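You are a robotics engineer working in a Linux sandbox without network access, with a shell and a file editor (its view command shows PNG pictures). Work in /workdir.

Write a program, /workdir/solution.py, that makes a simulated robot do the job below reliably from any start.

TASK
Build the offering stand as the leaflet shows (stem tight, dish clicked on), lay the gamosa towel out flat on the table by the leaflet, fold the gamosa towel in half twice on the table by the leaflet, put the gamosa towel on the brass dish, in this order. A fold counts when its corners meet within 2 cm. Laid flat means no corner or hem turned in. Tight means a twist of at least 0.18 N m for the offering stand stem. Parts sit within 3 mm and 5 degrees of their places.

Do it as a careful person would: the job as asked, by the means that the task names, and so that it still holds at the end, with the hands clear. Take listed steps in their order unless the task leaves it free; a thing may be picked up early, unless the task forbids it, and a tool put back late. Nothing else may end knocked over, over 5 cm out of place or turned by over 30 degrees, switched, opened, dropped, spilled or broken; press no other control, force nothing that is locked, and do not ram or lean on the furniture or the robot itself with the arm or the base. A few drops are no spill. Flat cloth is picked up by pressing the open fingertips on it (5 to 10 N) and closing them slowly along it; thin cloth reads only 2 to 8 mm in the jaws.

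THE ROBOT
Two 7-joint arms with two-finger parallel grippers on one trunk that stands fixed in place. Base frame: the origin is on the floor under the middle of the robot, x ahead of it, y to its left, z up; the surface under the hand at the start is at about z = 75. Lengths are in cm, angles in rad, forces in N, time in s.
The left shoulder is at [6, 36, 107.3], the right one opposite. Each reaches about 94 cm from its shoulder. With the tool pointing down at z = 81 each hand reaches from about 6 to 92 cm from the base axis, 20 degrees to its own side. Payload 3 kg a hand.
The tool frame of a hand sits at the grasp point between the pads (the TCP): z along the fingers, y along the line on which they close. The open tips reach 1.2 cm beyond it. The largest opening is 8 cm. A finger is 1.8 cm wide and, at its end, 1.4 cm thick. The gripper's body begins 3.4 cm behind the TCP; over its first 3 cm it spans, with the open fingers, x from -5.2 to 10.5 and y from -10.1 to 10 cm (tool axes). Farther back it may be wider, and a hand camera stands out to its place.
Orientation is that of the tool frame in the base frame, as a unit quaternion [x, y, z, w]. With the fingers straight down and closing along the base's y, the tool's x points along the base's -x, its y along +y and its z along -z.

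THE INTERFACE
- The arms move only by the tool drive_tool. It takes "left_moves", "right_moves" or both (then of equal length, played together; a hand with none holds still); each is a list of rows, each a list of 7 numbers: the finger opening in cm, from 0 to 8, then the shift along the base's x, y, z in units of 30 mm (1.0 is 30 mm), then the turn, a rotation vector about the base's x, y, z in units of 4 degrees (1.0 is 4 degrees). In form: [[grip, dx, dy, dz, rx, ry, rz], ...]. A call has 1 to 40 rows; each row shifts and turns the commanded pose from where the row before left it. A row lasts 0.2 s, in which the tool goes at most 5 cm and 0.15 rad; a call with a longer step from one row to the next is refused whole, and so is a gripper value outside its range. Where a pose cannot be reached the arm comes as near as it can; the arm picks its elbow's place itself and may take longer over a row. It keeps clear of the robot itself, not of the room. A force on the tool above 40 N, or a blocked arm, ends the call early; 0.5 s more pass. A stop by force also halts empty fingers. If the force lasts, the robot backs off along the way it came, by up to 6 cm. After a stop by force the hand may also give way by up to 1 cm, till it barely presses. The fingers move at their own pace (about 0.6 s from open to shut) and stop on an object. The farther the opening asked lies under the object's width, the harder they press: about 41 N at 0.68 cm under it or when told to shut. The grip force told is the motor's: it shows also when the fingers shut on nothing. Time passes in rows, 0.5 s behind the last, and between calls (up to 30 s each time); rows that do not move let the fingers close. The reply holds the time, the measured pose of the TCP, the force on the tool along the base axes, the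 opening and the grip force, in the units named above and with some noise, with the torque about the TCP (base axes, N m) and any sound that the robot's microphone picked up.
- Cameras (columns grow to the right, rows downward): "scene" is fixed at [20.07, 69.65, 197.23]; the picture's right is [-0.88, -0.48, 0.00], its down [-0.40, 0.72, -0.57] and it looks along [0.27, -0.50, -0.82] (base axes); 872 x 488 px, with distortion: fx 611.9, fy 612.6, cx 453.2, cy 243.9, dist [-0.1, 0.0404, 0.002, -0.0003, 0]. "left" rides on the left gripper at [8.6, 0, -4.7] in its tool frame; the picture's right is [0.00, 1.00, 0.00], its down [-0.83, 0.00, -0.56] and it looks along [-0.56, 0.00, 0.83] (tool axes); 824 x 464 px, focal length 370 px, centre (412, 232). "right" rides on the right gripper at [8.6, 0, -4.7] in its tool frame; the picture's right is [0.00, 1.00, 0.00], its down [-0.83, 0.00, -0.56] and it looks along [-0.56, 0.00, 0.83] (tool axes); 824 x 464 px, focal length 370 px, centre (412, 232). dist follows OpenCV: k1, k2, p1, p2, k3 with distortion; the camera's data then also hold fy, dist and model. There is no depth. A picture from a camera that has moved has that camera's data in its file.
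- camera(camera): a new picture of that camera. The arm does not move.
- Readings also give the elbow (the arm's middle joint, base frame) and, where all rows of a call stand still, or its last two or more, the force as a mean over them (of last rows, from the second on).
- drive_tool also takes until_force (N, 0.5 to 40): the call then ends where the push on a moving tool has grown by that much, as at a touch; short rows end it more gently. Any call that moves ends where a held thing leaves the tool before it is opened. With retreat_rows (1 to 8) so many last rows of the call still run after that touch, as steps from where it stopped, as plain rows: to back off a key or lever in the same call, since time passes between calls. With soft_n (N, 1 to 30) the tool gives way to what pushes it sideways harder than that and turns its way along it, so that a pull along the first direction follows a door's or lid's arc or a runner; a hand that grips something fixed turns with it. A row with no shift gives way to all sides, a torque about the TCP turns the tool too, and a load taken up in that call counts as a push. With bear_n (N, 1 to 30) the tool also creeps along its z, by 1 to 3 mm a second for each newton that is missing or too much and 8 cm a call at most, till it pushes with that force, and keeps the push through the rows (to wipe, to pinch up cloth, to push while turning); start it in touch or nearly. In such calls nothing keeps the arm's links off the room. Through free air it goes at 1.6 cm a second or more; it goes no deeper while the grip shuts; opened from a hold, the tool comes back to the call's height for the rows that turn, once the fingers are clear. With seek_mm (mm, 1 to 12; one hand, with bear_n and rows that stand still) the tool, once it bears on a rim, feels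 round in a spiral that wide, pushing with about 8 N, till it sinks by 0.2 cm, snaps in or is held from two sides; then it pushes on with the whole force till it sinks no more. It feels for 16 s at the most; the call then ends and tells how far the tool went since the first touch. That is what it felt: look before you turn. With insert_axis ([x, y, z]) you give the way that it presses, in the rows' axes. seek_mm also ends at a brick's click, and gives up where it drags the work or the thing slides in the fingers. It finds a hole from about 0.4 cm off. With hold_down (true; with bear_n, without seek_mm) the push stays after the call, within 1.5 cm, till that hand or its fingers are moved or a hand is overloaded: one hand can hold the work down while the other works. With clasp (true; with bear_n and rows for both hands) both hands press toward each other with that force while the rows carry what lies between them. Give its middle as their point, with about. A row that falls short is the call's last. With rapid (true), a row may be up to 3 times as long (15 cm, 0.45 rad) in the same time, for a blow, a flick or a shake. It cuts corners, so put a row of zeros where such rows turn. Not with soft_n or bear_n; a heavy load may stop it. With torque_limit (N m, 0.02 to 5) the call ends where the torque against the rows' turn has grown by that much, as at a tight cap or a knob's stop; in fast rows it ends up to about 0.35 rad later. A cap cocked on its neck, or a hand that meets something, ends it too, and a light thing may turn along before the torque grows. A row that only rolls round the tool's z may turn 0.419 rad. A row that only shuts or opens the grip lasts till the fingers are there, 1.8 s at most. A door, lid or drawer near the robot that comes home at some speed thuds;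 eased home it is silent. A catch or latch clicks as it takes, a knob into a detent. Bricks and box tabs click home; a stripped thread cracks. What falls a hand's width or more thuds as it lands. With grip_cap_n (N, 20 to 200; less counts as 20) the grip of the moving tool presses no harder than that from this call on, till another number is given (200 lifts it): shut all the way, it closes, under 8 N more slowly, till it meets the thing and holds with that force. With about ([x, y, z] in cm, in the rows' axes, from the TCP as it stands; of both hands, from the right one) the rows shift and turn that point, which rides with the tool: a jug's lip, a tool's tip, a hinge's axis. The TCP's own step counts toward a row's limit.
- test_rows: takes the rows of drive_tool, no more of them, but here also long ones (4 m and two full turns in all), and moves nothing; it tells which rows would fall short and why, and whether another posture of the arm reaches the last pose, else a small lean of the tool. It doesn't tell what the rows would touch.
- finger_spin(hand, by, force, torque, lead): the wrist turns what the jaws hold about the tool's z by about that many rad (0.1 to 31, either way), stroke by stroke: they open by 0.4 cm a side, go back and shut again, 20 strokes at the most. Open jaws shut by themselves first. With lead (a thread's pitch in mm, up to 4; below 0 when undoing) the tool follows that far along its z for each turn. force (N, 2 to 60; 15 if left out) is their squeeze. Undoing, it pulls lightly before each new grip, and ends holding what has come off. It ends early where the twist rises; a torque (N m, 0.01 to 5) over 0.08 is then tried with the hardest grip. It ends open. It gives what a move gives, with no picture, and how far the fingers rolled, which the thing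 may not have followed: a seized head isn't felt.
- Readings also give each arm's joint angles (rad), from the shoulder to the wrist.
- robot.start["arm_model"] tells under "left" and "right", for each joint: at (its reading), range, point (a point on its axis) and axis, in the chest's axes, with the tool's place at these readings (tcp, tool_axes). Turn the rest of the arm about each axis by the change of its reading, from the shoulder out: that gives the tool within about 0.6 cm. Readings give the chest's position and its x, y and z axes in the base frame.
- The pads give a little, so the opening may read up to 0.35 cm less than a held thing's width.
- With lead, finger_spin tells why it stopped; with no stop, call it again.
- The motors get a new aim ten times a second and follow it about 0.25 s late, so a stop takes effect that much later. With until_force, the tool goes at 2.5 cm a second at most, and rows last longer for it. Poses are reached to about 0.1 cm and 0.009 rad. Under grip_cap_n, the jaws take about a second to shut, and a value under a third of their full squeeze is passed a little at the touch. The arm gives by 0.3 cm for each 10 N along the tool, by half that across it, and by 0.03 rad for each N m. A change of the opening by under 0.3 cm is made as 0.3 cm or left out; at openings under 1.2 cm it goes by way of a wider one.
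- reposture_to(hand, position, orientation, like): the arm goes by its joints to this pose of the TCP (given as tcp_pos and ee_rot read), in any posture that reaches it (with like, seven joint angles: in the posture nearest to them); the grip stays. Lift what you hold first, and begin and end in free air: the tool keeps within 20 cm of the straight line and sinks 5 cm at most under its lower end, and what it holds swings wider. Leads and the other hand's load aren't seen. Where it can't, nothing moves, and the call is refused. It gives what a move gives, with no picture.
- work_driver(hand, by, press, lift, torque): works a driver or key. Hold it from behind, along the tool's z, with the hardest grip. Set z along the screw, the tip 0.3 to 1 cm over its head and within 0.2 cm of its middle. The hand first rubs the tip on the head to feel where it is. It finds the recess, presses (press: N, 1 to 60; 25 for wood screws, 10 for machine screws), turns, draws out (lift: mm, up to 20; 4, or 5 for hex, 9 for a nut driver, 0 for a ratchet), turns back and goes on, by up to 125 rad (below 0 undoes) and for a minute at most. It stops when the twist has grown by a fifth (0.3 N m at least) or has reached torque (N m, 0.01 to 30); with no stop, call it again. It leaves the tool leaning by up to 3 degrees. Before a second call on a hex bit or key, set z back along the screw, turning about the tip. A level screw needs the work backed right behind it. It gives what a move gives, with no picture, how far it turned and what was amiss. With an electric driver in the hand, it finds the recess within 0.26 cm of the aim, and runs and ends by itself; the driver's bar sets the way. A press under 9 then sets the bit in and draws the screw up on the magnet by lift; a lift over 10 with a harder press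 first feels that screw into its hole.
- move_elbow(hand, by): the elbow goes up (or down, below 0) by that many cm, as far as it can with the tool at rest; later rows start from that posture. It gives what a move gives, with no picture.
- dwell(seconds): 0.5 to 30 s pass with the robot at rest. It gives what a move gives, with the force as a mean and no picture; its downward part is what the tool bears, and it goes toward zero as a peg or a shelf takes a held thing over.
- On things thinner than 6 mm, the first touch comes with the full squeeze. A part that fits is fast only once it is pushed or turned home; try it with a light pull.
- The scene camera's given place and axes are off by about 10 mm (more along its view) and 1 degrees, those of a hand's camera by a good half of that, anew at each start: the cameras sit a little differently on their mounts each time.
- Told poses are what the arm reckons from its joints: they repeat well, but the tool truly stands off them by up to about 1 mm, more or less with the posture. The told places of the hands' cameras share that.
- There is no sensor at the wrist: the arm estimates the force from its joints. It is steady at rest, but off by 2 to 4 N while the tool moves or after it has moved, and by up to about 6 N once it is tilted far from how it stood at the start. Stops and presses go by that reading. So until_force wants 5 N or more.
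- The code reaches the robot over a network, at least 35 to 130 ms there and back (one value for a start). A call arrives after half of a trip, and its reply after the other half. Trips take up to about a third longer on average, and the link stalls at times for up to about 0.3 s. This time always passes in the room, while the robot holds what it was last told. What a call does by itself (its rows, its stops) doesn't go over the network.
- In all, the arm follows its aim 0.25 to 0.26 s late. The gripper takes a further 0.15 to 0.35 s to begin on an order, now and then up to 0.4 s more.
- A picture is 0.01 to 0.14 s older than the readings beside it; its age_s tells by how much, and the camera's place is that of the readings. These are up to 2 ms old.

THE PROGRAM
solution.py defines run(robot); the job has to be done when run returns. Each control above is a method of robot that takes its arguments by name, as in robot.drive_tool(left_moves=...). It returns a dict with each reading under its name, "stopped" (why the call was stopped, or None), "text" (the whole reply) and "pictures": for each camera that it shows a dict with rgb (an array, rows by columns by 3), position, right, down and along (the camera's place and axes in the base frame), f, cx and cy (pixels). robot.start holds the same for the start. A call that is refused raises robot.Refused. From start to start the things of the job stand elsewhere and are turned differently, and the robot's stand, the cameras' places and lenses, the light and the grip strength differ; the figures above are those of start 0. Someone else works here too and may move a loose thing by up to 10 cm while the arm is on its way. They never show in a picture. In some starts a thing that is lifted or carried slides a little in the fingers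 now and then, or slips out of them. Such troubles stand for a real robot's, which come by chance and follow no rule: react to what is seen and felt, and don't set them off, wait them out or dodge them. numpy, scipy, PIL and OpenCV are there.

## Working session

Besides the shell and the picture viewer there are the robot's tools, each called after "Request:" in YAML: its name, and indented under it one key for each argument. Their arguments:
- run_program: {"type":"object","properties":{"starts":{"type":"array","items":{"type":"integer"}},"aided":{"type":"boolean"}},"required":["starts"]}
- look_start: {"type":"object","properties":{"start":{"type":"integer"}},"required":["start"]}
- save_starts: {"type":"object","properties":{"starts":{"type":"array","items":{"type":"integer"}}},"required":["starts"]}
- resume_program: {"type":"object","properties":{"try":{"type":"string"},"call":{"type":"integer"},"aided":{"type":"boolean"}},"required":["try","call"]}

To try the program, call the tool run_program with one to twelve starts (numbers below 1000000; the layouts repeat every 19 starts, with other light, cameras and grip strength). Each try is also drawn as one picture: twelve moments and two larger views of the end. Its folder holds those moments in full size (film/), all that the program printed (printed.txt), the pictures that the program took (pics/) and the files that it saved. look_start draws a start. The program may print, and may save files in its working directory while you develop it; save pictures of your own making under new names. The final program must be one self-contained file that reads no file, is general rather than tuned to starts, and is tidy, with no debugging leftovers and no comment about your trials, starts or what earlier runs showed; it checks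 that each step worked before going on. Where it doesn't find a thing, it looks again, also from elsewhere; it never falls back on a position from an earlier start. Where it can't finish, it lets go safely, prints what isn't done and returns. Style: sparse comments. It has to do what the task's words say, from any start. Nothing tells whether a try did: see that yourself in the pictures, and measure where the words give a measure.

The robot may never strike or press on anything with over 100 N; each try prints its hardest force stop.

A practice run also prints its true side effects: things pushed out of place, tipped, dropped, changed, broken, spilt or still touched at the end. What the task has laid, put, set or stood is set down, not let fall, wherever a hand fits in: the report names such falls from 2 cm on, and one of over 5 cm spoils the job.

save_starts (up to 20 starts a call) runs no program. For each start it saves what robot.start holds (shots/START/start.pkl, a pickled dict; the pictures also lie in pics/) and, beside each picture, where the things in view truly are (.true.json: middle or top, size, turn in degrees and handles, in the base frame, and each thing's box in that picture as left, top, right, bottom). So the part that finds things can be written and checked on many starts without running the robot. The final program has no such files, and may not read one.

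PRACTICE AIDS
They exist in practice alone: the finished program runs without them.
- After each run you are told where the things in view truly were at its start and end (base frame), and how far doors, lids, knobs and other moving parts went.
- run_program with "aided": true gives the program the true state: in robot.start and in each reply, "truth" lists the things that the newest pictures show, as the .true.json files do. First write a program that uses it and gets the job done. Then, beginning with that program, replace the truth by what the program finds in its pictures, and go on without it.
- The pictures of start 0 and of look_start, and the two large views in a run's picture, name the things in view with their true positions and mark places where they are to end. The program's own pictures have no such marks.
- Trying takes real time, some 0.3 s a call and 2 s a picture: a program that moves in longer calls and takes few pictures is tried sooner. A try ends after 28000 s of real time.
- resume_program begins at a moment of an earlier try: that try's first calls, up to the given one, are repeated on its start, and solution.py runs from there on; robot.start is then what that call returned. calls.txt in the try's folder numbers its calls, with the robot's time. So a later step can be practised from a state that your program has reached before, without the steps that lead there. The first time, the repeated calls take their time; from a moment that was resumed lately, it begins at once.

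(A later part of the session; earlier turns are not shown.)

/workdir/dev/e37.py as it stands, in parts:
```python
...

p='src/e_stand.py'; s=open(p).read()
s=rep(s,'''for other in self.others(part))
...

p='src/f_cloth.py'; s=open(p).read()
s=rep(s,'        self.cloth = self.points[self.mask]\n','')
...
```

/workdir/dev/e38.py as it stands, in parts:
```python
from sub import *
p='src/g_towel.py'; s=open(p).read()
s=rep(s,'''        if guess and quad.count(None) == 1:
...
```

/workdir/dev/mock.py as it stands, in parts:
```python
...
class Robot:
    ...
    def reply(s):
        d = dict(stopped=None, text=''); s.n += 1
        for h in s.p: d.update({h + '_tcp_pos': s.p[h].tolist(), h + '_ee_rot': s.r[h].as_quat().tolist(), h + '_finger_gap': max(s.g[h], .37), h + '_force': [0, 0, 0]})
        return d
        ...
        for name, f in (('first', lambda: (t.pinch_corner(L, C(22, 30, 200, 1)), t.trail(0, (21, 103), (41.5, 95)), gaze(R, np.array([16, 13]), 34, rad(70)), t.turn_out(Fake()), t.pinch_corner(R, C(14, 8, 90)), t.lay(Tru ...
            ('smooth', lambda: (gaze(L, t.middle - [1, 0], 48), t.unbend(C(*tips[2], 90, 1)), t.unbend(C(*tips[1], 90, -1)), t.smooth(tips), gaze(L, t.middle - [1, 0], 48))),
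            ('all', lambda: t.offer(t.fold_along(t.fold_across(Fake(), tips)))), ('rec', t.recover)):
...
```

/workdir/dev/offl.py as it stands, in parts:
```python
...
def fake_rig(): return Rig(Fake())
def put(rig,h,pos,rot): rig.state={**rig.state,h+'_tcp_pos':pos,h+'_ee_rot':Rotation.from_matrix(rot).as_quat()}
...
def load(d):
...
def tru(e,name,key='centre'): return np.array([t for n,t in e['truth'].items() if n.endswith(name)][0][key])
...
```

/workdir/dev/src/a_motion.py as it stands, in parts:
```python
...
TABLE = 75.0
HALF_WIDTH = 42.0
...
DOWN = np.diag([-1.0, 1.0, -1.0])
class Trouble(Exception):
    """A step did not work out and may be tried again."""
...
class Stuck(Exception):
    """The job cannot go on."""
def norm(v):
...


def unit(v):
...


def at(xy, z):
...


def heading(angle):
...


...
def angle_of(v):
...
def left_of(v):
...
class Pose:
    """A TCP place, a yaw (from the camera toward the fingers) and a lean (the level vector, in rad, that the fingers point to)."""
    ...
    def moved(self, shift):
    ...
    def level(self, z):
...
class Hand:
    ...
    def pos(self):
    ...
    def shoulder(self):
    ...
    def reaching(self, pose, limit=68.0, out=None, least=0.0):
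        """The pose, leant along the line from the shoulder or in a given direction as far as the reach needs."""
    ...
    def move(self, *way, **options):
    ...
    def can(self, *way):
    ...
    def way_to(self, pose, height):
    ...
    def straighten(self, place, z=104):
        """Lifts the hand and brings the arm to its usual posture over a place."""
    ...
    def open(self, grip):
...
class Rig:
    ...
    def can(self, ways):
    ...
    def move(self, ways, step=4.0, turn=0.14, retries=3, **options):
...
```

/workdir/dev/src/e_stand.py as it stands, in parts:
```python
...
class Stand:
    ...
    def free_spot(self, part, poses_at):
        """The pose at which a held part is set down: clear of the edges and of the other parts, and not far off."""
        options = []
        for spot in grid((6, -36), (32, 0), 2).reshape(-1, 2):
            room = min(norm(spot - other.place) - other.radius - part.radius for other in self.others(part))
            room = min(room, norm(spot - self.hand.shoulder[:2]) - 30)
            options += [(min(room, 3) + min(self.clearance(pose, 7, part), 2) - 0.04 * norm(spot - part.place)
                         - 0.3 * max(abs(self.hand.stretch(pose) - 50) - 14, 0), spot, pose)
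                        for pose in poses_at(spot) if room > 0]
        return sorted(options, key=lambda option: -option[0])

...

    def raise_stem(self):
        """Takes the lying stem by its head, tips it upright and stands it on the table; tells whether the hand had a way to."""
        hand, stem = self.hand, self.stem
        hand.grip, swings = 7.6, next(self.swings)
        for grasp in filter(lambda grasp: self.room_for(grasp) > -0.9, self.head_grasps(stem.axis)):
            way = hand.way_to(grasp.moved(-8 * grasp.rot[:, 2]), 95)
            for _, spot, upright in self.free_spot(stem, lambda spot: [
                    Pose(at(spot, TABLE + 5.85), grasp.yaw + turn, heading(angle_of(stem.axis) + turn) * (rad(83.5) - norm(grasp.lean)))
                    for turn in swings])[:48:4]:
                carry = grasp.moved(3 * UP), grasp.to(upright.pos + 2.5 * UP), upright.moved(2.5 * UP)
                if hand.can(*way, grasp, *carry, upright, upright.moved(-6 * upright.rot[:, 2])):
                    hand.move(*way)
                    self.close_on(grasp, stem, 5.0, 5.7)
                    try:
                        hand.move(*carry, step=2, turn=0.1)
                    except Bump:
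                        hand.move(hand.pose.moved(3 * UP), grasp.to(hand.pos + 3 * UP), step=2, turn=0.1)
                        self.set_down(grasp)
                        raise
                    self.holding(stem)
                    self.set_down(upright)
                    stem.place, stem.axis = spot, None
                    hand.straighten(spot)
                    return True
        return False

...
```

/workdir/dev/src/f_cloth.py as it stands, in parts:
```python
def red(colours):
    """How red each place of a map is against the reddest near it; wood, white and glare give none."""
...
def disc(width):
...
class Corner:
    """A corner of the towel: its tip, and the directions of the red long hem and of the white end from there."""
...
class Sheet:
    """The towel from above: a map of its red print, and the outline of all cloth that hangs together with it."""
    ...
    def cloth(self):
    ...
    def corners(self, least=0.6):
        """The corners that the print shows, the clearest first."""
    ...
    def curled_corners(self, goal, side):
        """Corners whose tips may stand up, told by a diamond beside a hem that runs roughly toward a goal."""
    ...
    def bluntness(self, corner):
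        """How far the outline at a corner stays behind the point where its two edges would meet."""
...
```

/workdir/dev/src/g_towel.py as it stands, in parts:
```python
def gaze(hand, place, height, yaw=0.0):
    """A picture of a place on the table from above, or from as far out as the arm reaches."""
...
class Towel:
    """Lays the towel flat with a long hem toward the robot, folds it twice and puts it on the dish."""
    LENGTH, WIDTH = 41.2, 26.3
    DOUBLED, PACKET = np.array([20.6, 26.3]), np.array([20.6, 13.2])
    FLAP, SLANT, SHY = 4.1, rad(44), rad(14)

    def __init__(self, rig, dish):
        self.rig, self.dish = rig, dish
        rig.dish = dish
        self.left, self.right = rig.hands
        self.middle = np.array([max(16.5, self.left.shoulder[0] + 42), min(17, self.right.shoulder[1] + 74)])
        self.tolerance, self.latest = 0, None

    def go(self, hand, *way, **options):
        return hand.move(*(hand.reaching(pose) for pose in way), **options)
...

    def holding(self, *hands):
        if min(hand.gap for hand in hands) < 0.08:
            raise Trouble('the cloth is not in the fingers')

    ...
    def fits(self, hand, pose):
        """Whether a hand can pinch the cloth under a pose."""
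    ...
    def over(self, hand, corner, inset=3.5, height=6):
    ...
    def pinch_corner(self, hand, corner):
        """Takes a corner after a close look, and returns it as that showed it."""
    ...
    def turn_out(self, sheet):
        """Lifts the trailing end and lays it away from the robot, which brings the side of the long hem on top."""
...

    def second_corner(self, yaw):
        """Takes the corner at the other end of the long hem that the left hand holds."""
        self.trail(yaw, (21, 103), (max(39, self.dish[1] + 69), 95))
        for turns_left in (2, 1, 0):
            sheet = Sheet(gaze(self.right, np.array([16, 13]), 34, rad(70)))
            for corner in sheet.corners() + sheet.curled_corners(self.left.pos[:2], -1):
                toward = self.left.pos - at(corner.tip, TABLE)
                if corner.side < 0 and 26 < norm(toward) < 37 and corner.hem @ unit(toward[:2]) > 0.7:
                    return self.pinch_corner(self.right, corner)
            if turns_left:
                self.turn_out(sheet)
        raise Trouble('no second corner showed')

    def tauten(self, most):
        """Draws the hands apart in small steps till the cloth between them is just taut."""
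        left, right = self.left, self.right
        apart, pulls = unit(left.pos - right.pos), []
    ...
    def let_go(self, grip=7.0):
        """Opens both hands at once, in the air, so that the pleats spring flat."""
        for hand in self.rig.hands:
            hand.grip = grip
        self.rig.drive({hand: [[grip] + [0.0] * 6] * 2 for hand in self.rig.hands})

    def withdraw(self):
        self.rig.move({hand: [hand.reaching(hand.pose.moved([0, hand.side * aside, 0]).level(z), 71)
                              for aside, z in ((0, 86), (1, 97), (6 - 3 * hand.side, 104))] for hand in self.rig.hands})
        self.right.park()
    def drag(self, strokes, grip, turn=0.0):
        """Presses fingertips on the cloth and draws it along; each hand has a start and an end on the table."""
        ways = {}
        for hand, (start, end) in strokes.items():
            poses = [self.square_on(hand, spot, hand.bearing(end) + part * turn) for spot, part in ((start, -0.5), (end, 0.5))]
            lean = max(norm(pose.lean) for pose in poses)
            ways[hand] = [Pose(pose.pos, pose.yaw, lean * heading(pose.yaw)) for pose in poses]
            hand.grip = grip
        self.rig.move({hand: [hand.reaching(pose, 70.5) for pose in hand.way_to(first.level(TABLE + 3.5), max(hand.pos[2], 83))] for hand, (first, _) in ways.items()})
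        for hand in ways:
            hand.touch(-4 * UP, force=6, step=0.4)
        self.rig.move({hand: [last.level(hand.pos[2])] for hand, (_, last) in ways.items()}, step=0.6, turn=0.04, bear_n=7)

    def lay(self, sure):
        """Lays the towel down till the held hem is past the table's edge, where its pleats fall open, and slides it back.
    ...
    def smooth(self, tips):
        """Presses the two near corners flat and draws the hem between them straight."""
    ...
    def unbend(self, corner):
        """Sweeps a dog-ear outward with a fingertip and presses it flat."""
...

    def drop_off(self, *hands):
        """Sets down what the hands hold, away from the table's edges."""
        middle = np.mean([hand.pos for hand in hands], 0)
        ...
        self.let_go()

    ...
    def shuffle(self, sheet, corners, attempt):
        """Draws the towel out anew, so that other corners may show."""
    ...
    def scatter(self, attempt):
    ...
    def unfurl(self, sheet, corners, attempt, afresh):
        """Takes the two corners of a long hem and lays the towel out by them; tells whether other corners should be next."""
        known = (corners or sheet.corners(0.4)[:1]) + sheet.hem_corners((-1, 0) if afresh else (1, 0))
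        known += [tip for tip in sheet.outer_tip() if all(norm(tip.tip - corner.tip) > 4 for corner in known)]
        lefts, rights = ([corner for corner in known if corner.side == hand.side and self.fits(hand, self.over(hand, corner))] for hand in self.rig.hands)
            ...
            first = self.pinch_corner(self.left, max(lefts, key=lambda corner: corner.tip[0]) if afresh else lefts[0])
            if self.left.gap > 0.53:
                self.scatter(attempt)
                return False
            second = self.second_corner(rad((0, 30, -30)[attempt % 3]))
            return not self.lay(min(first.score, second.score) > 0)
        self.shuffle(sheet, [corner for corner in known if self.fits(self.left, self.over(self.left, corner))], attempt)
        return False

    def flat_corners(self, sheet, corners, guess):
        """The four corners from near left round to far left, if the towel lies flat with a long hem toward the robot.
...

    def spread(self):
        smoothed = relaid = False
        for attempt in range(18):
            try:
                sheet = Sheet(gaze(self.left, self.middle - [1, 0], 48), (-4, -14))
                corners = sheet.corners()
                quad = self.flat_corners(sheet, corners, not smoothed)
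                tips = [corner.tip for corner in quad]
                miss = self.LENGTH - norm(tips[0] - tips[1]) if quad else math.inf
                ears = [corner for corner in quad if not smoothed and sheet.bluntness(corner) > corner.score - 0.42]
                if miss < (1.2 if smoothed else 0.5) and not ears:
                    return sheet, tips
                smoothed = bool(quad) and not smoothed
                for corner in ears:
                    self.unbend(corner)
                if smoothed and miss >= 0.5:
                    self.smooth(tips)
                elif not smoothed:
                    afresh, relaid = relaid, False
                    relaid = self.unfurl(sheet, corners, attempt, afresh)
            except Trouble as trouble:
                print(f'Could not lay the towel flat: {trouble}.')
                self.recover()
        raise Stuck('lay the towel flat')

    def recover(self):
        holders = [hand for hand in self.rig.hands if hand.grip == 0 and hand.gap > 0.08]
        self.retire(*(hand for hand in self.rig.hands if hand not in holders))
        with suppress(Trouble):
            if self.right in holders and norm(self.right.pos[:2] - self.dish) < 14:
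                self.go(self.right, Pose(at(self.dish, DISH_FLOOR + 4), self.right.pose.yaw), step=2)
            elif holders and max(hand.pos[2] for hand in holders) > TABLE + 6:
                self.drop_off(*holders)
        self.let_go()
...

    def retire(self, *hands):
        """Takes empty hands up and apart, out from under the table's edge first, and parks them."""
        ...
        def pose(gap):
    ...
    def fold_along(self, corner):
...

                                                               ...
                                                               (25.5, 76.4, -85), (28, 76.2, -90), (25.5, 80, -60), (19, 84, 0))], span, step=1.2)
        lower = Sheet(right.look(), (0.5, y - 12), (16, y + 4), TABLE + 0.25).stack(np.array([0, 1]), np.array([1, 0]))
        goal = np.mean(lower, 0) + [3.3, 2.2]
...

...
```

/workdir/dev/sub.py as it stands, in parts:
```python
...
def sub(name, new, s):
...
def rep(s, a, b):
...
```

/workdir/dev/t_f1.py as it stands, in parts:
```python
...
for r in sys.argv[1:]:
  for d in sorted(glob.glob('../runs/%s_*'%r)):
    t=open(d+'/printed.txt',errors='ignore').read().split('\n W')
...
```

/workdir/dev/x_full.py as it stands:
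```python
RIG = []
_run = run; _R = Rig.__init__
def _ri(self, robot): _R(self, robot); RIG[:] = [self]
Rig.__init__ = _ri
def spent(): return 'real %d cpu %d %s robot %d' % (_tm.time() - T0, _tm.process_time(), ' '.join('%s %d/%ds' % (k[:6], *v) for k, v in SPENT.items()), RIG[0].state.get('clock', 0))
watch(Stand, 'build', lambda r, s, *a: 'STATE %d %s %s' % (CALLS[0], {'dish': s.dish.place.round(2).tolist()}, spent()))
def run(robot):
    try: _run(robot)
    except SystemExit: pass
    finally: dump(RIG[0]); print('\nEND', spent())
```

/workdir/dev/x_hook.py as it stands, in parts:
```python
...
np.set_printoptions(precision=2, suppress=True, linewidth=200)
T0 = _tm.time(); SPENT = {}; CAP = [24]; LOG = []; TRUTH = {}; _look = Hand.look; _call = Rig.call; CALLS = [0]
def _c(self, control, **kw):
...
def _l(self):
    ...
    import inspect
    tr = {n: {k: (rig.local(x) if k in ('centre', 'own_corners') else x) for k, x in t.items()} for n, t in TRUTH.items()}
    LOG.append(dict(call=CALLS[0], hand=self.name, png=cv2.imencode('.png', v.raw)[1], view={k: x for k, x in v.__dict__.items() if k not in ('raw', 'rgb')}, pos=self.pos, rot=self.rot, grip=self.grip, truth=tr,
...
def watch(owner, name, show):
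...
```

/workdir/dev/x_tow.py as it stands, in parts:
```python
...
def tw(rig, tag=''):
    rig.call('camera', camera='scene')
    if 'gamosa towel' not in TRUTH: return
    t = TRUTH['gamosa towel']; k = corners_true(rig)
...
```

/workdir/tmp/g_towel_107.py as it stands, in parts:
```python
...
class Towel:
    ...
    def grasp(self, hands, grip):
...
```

```bash
cd /workdir/dev; ST=.1 python3 t_z.py 4 0,-6,36,42,75.1 133/214:53,54,55,56,57,58,59,60,61,66,67 133/218:56,60,62,64 133/209:56
```

```text
(no output)
```

View /workdir/tmp/a.png

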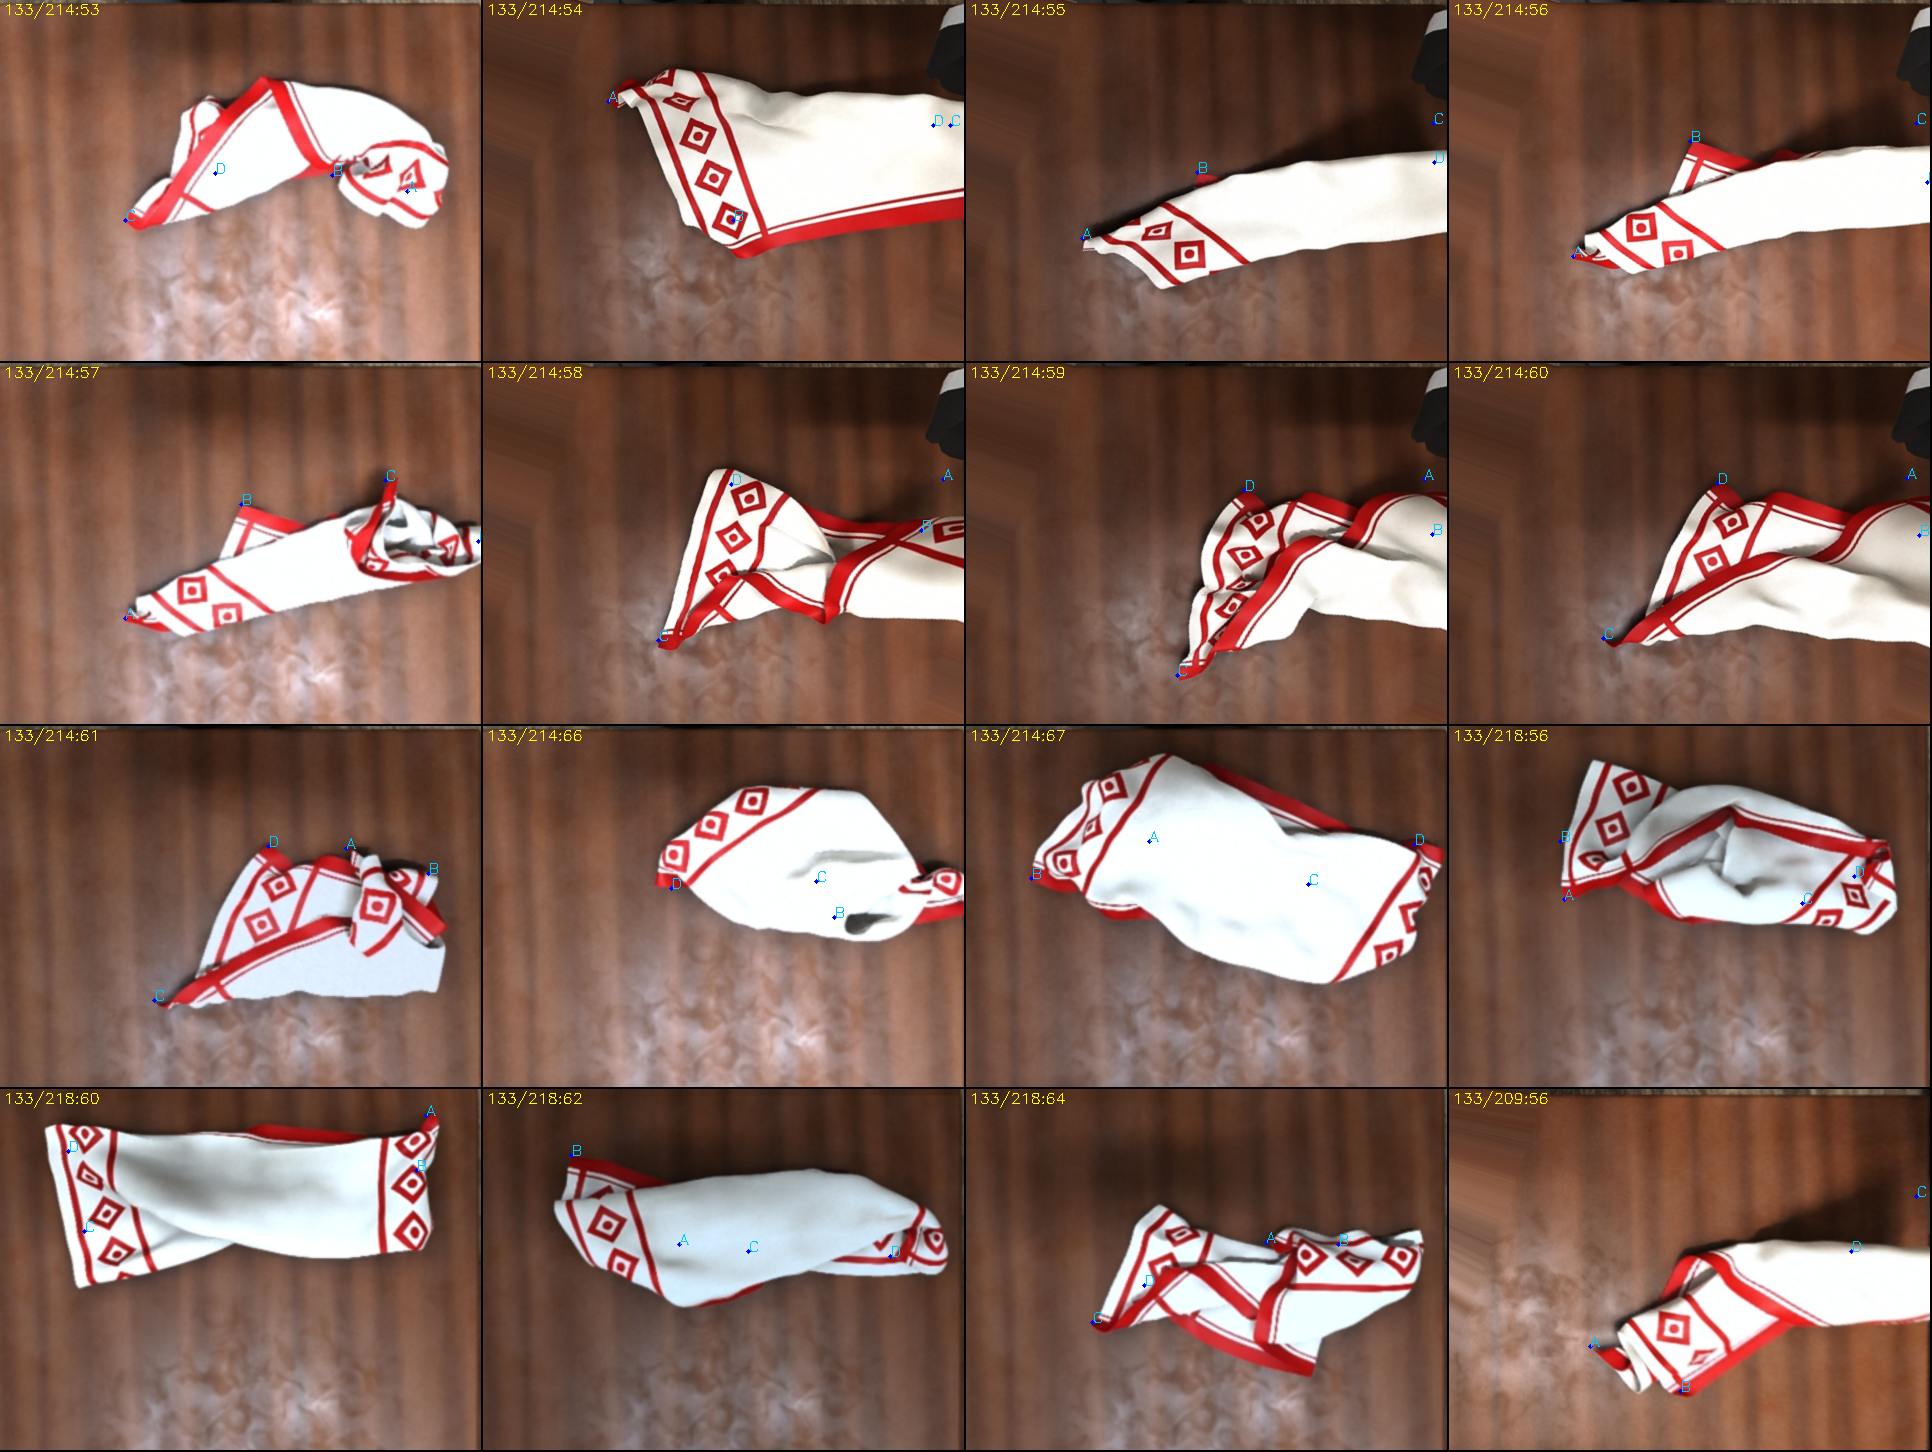

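```bash
cd /workdir/dev; cat offl.py | head -30; cat > t_2.py <<'E'
exec(open('offl.py').read())
from multiprocessing import Pool
def one(d):
    out=[]
    try: L=load(d)
    except Exception: return out
    for i,e in enumerate(L):
        if 'second_corner' not in e['by'][:2] or e['by'][0]!='gaze': continue
        t=e['truth'].get('gamosa towel',{})
        if 'own_corners' not in t: continue
        k=tru(e,'towel','own_corners'); h=k[:,2].argmax()
        if k[h,2]<88: continue
        goal=k[h^1 if False else {0:1,1:0,2:3,3:2}[h]]; left=k[h]+0
        left=np.array([min(15,left[0]+1),41,95.]) if 1 else left
        s=Sheet(e['view'])
        if not s.mask.any(): continue
        def ok(c):
            toward=left-at(c.tip,TABLE); return c.side<0 and 26<norm(toward)<37 and c.hem@unit(toward[:2])>0.7
        cs=s.corners(0.25); old=[c for c in cs if c.score>0.6 and ok(c)]+[c for c in s.curled_corners(left[:2],-1) if ok(c)]
        new=[c for c in cs if ok(c)]
        f=lambda cs:'%.1f(s%.2f)'%(norm(cs[0].tip-goal[:2]),cs[0].score) if cs else '-'
        trail=unit(left[:2]-s.cloth.mean(0))
        reds=s.points[cv2.morphologyEx((s.mask&(s.red>0.5)).astype(np.uint8),cv2.MORPH_OPEN,disc(0.75))>0]
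        reds=reds[(abs(np.linalg.norm(at(reds,TABLE)-left,axis=1)-31)<8)] if len(reds) else reds
        g='-'
        if len(reds):
            p=reds[(reds@(left_of(trail)-0.6*trail)).argmax()]; dist=norm(at(p,TABLE)-left); out_=(s.cloth[np.linalg.norm(s.cloth-p,axis=1)<5]-p).mean(0)
            g='%.1f d%.0f n%.1f'%(norm(p-goal[:2]),dist,norm(out_))
        if not old or norm(old[0].tip-goal[:2])>2: out.append('%s:%d old %s new %s geo %s   goal %s'%(d[8:].replace('_start','/'),i,f(old),f(new),g,goal.round(1)))
        else: out.append('OK geo '+g)
    return out
ds=sorted(sum((glob.glob('../runs/%s_*'%r) for r in (124,129,132,133)),[]))
R=sum(Pool(12).map(one,ds),[])
print('\n'.join(r for r in R if r[:2]!='OK')); print([r[7:] for r in R if r[:2]=='OK'])
E
time python3 t_2.py
```

```text
import pickle,sys,time,glob,json,os
SRC='/workdir/dev/src/'
exec(''.join(open(f).read() for f in sorted(glob.glob(SRC+'[a-p]_*.py'))))
np.set_printoptions(precision=2,suppress=True,linewidth=200)
class Fake:
    start={}
def fake_rig(): return Rig(Fake())
def put(rig,h,pos,rot): rig.state={**rig.state,h+'_tcp_pos':pos,h+'_ee_rot':Rotation.from_matrix(rot).as_quat()}
def mont(ims,cols,out='/workdir/tmp/a.png'):
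    H=max(i.shape[0] for i in ims); W=max(i.shape[1] for i in ims); L=[]
    for i in ims:
        b=np.zeros((H+2,W+2,3),np.uint8); b[:i.shape[0],:i.shape[1]]=i if i.ndim==3 else i[...,None]; L.append(b)
    while len(L)%cols: L.append(L[0]*0)
    cv2.imwrite(out,np.vstack([np.hstack(L[i:i+cols]) for i in range(0,len(L),cols)])[...,::-1])
def load(d):
    L=pickle.load(open(d+'/log.pkl','rb'))
    for e in L:
        v=View.__new__(View); v.__dict__.update(e['view']); v.raw=cv2.imdecode(e['png'],1); v.rebalance(e['balance']); e['view']=v
    return L
def tru(e,name,key='centre'): return np.array([t for n,t in e['truth'].items() if n.endswith(name)][0][key])
def u8(a): return np.clip(a,0,255).astype(np.uint8)
def draw(s,views,z=75.1,corners=None,extra=()):
    c,ok=views[0].sample(at(s.points,z)); a=u8(c*(.5+.5*ok[...,None])).copy()
    cs,_=cv2.findContours(s.mask.astype(np.uint8),cv2.RETR_LIST,cv2.CHAIN_APPROX_NONE); cv2.drawContours(a,cs,-1,(0,200,0),1)
    P=lambda p: tuple(int(round(x)) for x in ((p[:2]-s.points[0,0])/s.STEP)[::-1])
    for k in (s.corners(.2) if corners is None else corners):
        cv2.line(a,P(k.tip),P(k.tip+4*k.hem),(0,0,255),1); cv2.line(a,P(k.tip),P(k.tip+3*k.end),(0,255,255),1)
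        cv2.putText(a,'%.2f%s'%(k.score,'?RL'[k.side]),P(k.tip-2*k.inward),0,.45,(255,255,0),1)
    for p in extra: cv2.circle(a,P(p),2,(255,0,255),-1)
    return a
Still running in the background as job /tmp/bash_jobs.1000/3b70545617a3 (pid 21644).
```

```bash
kill -- -$(cat /tmp/bash_jobs.1000/3b70545617a3/pid); nproc; free -g | head -2; cd /workdir/dev; sed -i 's/R=sum(Pool(12).map(one,ds),\[\])/R=sum(map(one,ds),[])/; s/(124,129,132,133)/(132,133)/' t_2.py; time timeout 70 python3 t_2.py
```

```text
2
               total        used        free      shared  buff/cache   available
Mem:               3           0           3           0           0           3
132/179:38 old - new - geo 9.4 d39 n1.4   goal [18.2 17.6 75.1]
132/179:53 old - new - geo 1.0 d28 n2.5   goal [ 7.4 21.8 75.1]
132/190:60 old - new - geo 5.8 d35 n0.4   goal [12.5 18.1 75.1]
132/190:70 old - new - geo 13.8 d39 n1.8   goal [ 7.9 18.1 75.1]
132/190:77 old 9.4(s0.87) new 9.4(s0.87) geo 9.5 d36 n3.0   goal [17.  15.9 75.1]
132/191:38 old - new - geo 11.7 d39 n2.1   goal [15.4 17.9 75.1]
132/191:56 old - new - geo 5.5 d32 n1.6   goal [12.6 16.1 75.1]
132/191:57 old - new - geo 4.7 d32 n1.4   goal [12.2 16.3 75.1]
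132/191:58 old - new 7.1(s0.30) geo 4.5 d32 n1.6   goal [12.5 11.4 75.1]
132/192:45 old - new - geo 12.0 d39 n1.6   goal [20.6 18.3 75.1]
132/194:45 old - new - geo 10.6 d39 n2.1   goal [11.7 17.1 75.1]
132/194:56 old - new - geo 8.0 d39 n1.1   goal [15.3 15.6 75.1]
132/195:44 old - new - geo 13.2 d37 n1.9   goal [21.  20.3 75.1]
132/197:52 old - new - geo 6.3 d34 n1.3   goal [16.7 19.1 75.1]
132/197:53 old 2.2(s1.00) new - geo 0.5 d31 n2.5   goal [12.3 16.6 78.5]
132/197:57 old - new - geo 6.1 d38 n1.7   goal [13.  14.6 75.1]
132/198:38 old - new - geo 9.2 d39 n1.4   goal [21.5 16.3 75.1]
132/198:50 old - new 0.7(s0.26) geo 11.2 d35 n2.5   goal [21.4 14.5 77.9]
132/198:51 old - new - geo 14.8 d39 n2.5   goal [14.3 21.8 75.6]
132/198:52 old - new - geo 3.8 d33 n2.9   goal [18.5 19.  75.1]
132/199:38 old - new - geo 12.7 d38 n1.7   goal [20.3 19.4 75.1]
132/199:47 old - new - geo 5.6 d35 n1.2   goal [ 7.4 17.  75.2]
132/199:57 old - new - geo -   goal [10.8 16.  75.1]
132/203:45 old - new - geo 6.7 d35 n0.9   goal [15.4 18.5 75.1]
132/206:52 old - new - geo 5.2 d33 n0.3   goal [15.2 19.4 75.1]
133/209:38 old - new - geo 12.2 d36 n1.2   goal [12.9 23.6 75.1]
133/209:55 old - new - geo 13.2 d34 n2.6   goal [20.8 12.3 76.1]
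133/209:56 old - new 9.9(s0.26) geo 7.4 d39 n2.1   goal [30.3 17.1 76.1]
133/209:57 old - new - geo 14.3 d35 n2.5   goal [27.9 18.6 76.3]
133/210:45 old - new - geo 12.9 d36 n1.6   goal [13.3 24.3 75.1]
133/211:38 old - new - geo 14.3 d39 n2.3   goal [18.2 18.6 75.1]
133/213:38 old - new - geo 13.6 d36 n1.7   goal [21.  16.1 75.1]
133/214:45 old - new - geo 12.5 d38 n1.8   goal [21.7 17.  75.1]
133/214:54 old - new - geo 17.7 d39 n2.6   goal [22.  19.  75.1]
133/214:55 old - new - geo 0.4 d31 n2.6   goal [17.2 17.2 75.2]
133/214:56 old - new 0.1(s0.45) geo 0.3 d30 n2.8   goal [14.1 18.2 75.8]
133/214:58 old - new - geo 0.7 d30 n1.6   goal [12.1 18.9 75.9]
133/214:59 old - new - geo 0.8 d28 n2.7   goal [12.7 21.8 76.4]
133/214:60 old - new 0.5(s0.29) geo 0.7 d29 n2.6   goal [12.  20.8 76.5]
133/216:45 old - new - geo 13.6 d39 n1.4   goal [19.7 21.8 75.1]
133/217:38 old - new - geo 12.3 d39 n1.4   goal [16.1 20.  75.1]
133/218:45 old - new - geo 14.2 d39 n2.5   goal [13.6 20.  75.1]
133/218:57 old 5.4(s0.89) new 5.4(s0.89) geo 5.2 d31 n2.9   goal [17.1 21.  75.2]
133/220:41 old - new - geo 7.0 d32 n0.2   goal [-0.5 20.9 65.8]
133/220:50 old - new 11.4(s0.60) geo 11.1 d36 n3.0   goal [15.9 18.5 75.1]
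133/220:51 old - new - geo 7.3 d29 n0.3   goal [23.5 27.7 75.4]
133/220:52 old - new - geo 14.1 d39 n3.0   goal [24.6 27.9 75.1]
133/226:38 old - new - geo 10.5 d39 n2.3   goal [14.1 17.8 75.1]
['0.2 d32 n2.8', '0.3 d30 n2.8', '0.3 d34 n2.9', '0.3 d34 n2.9', '0.4 d32 n2.9', '0.5 d31 n2.8', '0.5 d34 n2.8', '0.8 d32 n2.5', '0.3 d33 n2.9', '0.5 d32 n2.8', '0.5 d32 n2.6', '0.0 d35 n2.7', '0.5 d33 n2.8', '0.3 d36 n2.9', '7.2 d39 n2.4', '0.2 d32 n2.9', '0.5 d33 n2.9', '0.5 d33 n2.8', '0.3 d33 n2.9', '0.2 d34 n2.9', '0.2 d33 n2.5', '0.6 d32 n2.6', '0.4 d33 n2.9', '0.4 d33 n2.9', '11.7 d39 n2.7', '10.7 d39 n2.9', '0.3 d32 n2.8', '7.7 d39 n2.9', '0.2 d32 n2.9', '0.4 d35 n2.9', '0.2 d33 n2.9']
real	0m58.359s
user	0m54.083s
sys	0m4.404s
```

```bash
cd /workdir/dev; cp -r src src_133; cat > e39.py <<'E'
from sub import *
p='src/e_stand.py'; s=open(p).read()
s=rep(s,'''            room = min(room, norm(spot - self.hand.shoulder[:2]) - 30)
''','''            cost = 0.04 * norm(spot - part.place) + 0.4 * max(31 - norm(spot - self.hand.shoulder[:2]), 0)
''')
s=rep(s,'''2) - 0.04 * norm(spot - part.place)
''','''2) - cost
''')
s=rep(s,'''            for _, spot, upright in self.free_spot(stem, lambda spot: [
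                    Pose(at(spot, TABLE + 5.85), grasp.yaw + turn, heading(angle_of(stem.axis) + turn) * (rad(83.5) - norm(grasp.lean)))
                    for turn in swings])[:48:4]:
''','''            for _, spot, upright in self.free_spot(stem, lambda spot: [
                    Pose(at(spot, TABLE + 5.85), grasp.yaw + turn, heading(angle_of(stem.axis) + turn) * (rad(83.5) - norm(grasp.lean)))
                    for turn in swings if self.passes_foot(stem.place, spot)])[:48:4]:
''')
s=rep(s,'''    def raise_stem(self):''','''    def passes_foot(self, start, end):
        return np.linalg.norm(np.linspace(start, end, 12)[2:] - self.foot.place, axis=1).min() > min(norm(start - self.foot.place), 12.5)

    def raise_stem(self):''')
open(p,'w').write(s)

p='src/f_cloth.py'; s=open(p).read()
s=sub('outer_tip','''
    def hem_tip(self, merit, sharpness=0.0):
        """The point of the red hems that has the most merit, taken as a corner however it is creased."""
        hems = self.points[cv2.morphologyEx((self.mask & (self.red > 0.5)).astype(np.uint8), cv2.MORPH_OPEN, disc(0.75)) > 0]
        if not len(hems):
            return []
        tip = hems[merit(hems).argmax()]
        near = self.mask & (np.linalg.norm(self.points - tip, axis=2) < 5)
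        offsets = self.points[near] - tip
        inward = offsets.mean(0)
        side = 1 if offsets @ left_of(inward) @ self.red[near] < 0 else -1
        return [Corner(tip, *heading(angle_of(inward) + side * np.radians([-45, 45])), score=0.0)] * (norm(inward) >= sharpness)

    def outer_tip(self):
        return self.hem_tip(lambda hems: np.linalg.norm(hems - self.cloth.mean(0), axis=1) - 0.25 * hems[:, 1])

    def side_tip(self, held):
        """The tip that sticks out toward the robot from a towel that trails from a held corner, a hem's length from that."""
        def reach(points):
            return np.linalg.norm(at(points, TABLE) - held, axis=-1)

        trail = unit(held[:2] - self.cloth.mean(0))
        tips = self.hem_tip(lambda hems: hems @ (left_of(trail) - 0.6 * trail) - 99 * (abs(reach(hems) - 31) > 8), 2.3)
        return [tip for tip in tips if 26 < reach(tip.tip) < 33.5]
''',s)
open(p,'w').write(s)

p='src/g_towel.py'; s=open(p).read()
s=rep(s,'''            if turns_left:
                self.turn_out(sheet)
        raise Trouble('no second corner showed')
''','''            if turns_left:
                self.turn_out(sheet)
        tips = sheet.side_tip(self.left.pos)
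        if not tips:
            raise Trouble('no second corner showed')
        return self.pinch_corner(self.right, tips[0])
''')
s=rep(s,'''            hand.grip = grip
        self.rig.move({hand: [hand.reaching(pose, 70.5) for pose in hand.way_to(first.level(TABLE + 3.5), max(hand.pos[2], 83))] for hand, (first, _) in ways.items()})
''','''            hand.grip = grip
        if not self.rig.can(approach()):
            for hand, (start, _) in strokes.items():
                hand.straighten(start + [0, 8 * hand.side])
        self.rig.move(approach())
''')
s=rep(s,'''an end on the table."""
        ways = {}
''','''an end on the table."""
        def approach():
            return {hand: [hand.reaching(pose, 70.5) for pose in hand.way_to(first.level(TABLE + 3.5), max(hand.pos[2], 83))]
                    for hand, (first, _) in ways.items()}

        ways = {}
''')
s=rep(s,'''    def drop_off(self''','''    def untuck(self, tips):
        """Slides the towel's left end out over the table's edge, where a corner that is turned under falls open, and back."""
        hands, shift = self.rig.hands, np.array([0, HALF_WIDTH + 3.5 - tips[3][1]])
        starts = (tips[0] + tips[3]) / 2 - [0, 7], (tips[1] + tips[2]) / 2 + [-1, 6]
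        self.drag({hand: (start, start + shift) for hand, start in zip(hands, starts)}, 4.4)
        self.rig.move({hand: [hand.pose.moved(at(-shift, 0))] for hand in hands}, step=0.6, bear_n=7)
        self.withdraw()

    def drop_off(self''')
s=rep(s,'''            if self.left.gap > 0.53:
                self.scatter(attempt)
                return False
            second = self.second_corner(rad((0, 30, -30)[attempt % 3]))
            return not self.lay(min(first.score, second.score) > 0)
        self.shuffle(sheet, [corner for corner in known if self.fits(self.left, self.over(self.left, corner))], attempt)
        return False
''','''            for yaw in np.roll([0, 30, -30], -attempt)[:2 * (self.left.gap < 0.53)]:
                try:
                    second = self.second_corner(rad(yaw))
                    return not self.lay(min(first.score, second.score) > 0)
                except Trouble as trouble:
                    if not self.holds(self.left):
                        raise
                    print(f'Could not take a second corner: {trouble}.')
                    self.retire(self.right)
            self.scatter(attempt)
        else:
            self.shuffle(sheet, [corner for corner in known if self.fits(self.left, self.over(self.left, corner))], attempt)
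        return False
''')
s=rep(s,'''    def holding(self, *hands):''','''    @staticmethod
    def holds(hand):
        return hand.grip == 0 and hand.gap > 0.08

    def holding(self, *hands):''')
s=sub('spread','''
    def spread(self):
        """Looks at the towel and mends or lays it till it lies flat; returns the map of it and its corners."""
        mended, relaid = 0, False
        for attempt in range(20):
            if self.rig.state['clock'] > self.PATIENCE:
                break
            try:
                sheet = Sheet(gaze(self.left, self.middle - [1, 0], 48), (-4, -14))
                corners = sheet.corners()
                quad = self.flat_corners(sheet, corners, mended < 2)
                tips = [corner.tip for corner in quad]
                miss = self.LENGTH - norm(tips[0] - tips[1]) if quad else math.inf
                ears = [corner for corner, margin in zip(quad, (0.64, 0.64, 0.42, 0.42))
                        if sheet.bluntness(corner) > corner.score - margin + 0.15 * mended]
                if miss < (1.2 if mended else 0.5) and not ears:
                    return sheet, tips
                mended = mended + 1 if quad and mended < 2 else 0
                if not mended:
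                    afresh, relaid = relaid, False
                    relaid = self.unfurl(sheet, corners, attempt, afresh)
                    continue
                for corner in ears:
                    self.untuck(tips) if corner is quad[3] and mended == 1 else self.unbend(corner)
                if miss >= 0.5:
                    self.smooth(tips)
            except Trouble as trouble:
                print(f'Could not lay the towel flat: {trouble}.')
                self.recover()
        raise Stuck('lay the towel flat')
''',s)
s=rep(s,'''    FLAP, SLANT, SHY = 4.1, rad(44), rad(14)
''','''    FLAP, SLANT, SHY = 4.1, rad(44), rad(14)
    PATIENCE = 1500
''')
s=rep(s,'''if hand.grip == 0 and hand.gap > 0.08]
        self.retire''','''if self.holds(hand)]
        self.retire''')
s=rep(s,'''            elif holders and max(hand.pos[2] for hand in holders) > TABLE + 6:
''','''            elif holders == [self.left] and self.left.pos[2] > TABLE + 6:
                self.scatter(0)
            elif holders and max(hand.pos[2] for hand in holders) > TABLE + 6:
''')
s=rep(s,'(0.5, y - 12), (16, y + 4)','(0.5, y - 12), (15, y + 9)')
open(p,'w').write(s)
E
python3 e39.py; sed -i "s/d = dict(stopped=None, text='')/d = dict(stopped=None, text='', clock=0)/; s/t.smooth(tips), gaze/t.smooth(tips), t.untuck(tips), t.scatter(0), gaze/" mock.py; timeout 100 python3 mock.py
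cat >> x_tow.py <<'E'
watch(Towel, 'untuck', lambda r, t, *a: tw(t.rig, 'untuck') is None and '')
watch(Towel, 'scatter', lambda *a: 'SCAT')
watch(Sheet, 'side_tip', lambda r, *a: r and 'st%.0f,%.0f' % tuple(r[0].tip))
watch(Hand, 'straighten', lambda r, h, *a: '~' + h.name[0])
E
cat > t_3.py <<'E'
exec(open('offl.py').read())
L=load('../runs/133_start214')
for i in (54,56,60):
    s=Sheet(L[i]['view']); print([ (c.tip,c.inward,c.side) for c in s.side_tip(np.array([15,41,95.]))], [(c.tip,c.side) for c in s.outer_tip()])
rig=fake_rig(); put(rig,'left',[40,30,110],DOWN); put(rig,'right',[40,-30,110],DOWN); t=Towel(rig,np.array([24.,-29]))
for r,i in ((209,41),(209,47),(213,41),(213,42)):
    s=Sheet(load('../runs/133_start%d'%r)[i]['view'],(-4,-14)); q=t.flat_corners(s,s.corners(),True); print([(round(c.score,2),round(s.bluntness(c),2)) for c in q])
E
timeout 60 python3 t_3.py
```

```text
52.5 0 (21.5, -27) first the way would graze the dish ['turn_out', 'go', 'move', 'move']
47.5 -5 (21.5, -27) first the way would graze the dish ['turn_out', 'go', 'move', 'move']
37.5 -10 (21.5, -27) first the way would graze the dish ['turn_out', 'go', 'move', 'move']
37.5 -10 (21.5, -27) smooth the way would graze the dish ['unbend', 'go', 'move', 'move']
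37.5 10 (21.5, -27) first the way would graze the dish ['turn_out', 'go', 'move', 'move']
32.5 0 (21.5, -27) first the way would graze the dish ['turn_out', 'go', 'move', 'move']
27.5 -5 (21.5, -27) first the way would graze the dish ['turn_out', 'go', 'move', 'move']
50.9 5.9 (21.5, -27) first the way would graze the dish ['lay', 'carry', 'together', 'move']
50.9 5.9 (21.5, -27) smooth the way would graze the dish ['unbend', 'go', 'move', 'move']
50.9 5.9 (27, -31) smooth the way would graze the dish ['unbend', 'go', 'move', 'move']
ok
[] [(array([9.75, 6.5 ]), -1)]
[(array([14.38, 18.25]), array([0.9 , 0.44]), -1)] [(array([25.62,  6.5 ]), 1)]
[(array([12.5 , 20.25]), array([0.95, 0.3 ]), -1)] [(array([27.62, 11.62]), -1)]
[(0.95, np.float64(-0.06)), (0.85, np.float64(0.09)), (0.82, np.float64(0.02)), (0.0, np.float64(1.39))]
[(0.92, np.float64(-0.14)), (0.93, np.float64(-0.01)), (0.86, np.float64(0.28)), (0.62, np.float64(0.47))]
[(0.99, np.float64(-0.11)), (0.95, np.float64(0.35)), (0.97, np.float64(0.08)), (0.99, np.float64(0.19))]
[(0.98, np.float64(-0.09)), (0.95, np.float64(0.39)), (0.97, np.float64(0.04)), (0.98, np.float64(0.22))]
```

```bash
cd /workdir/dev; sed -i 's/margin + 0.15 \* mended/margin + 0.12 * mended/' src/g_towel.py; sed -i 's/CAP = \[24\]/CAP = [23]/' x_hook.py; ./build.sh x_hook.py x_tow.py x_full.py
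```

```text
2007 ../solution.py
```

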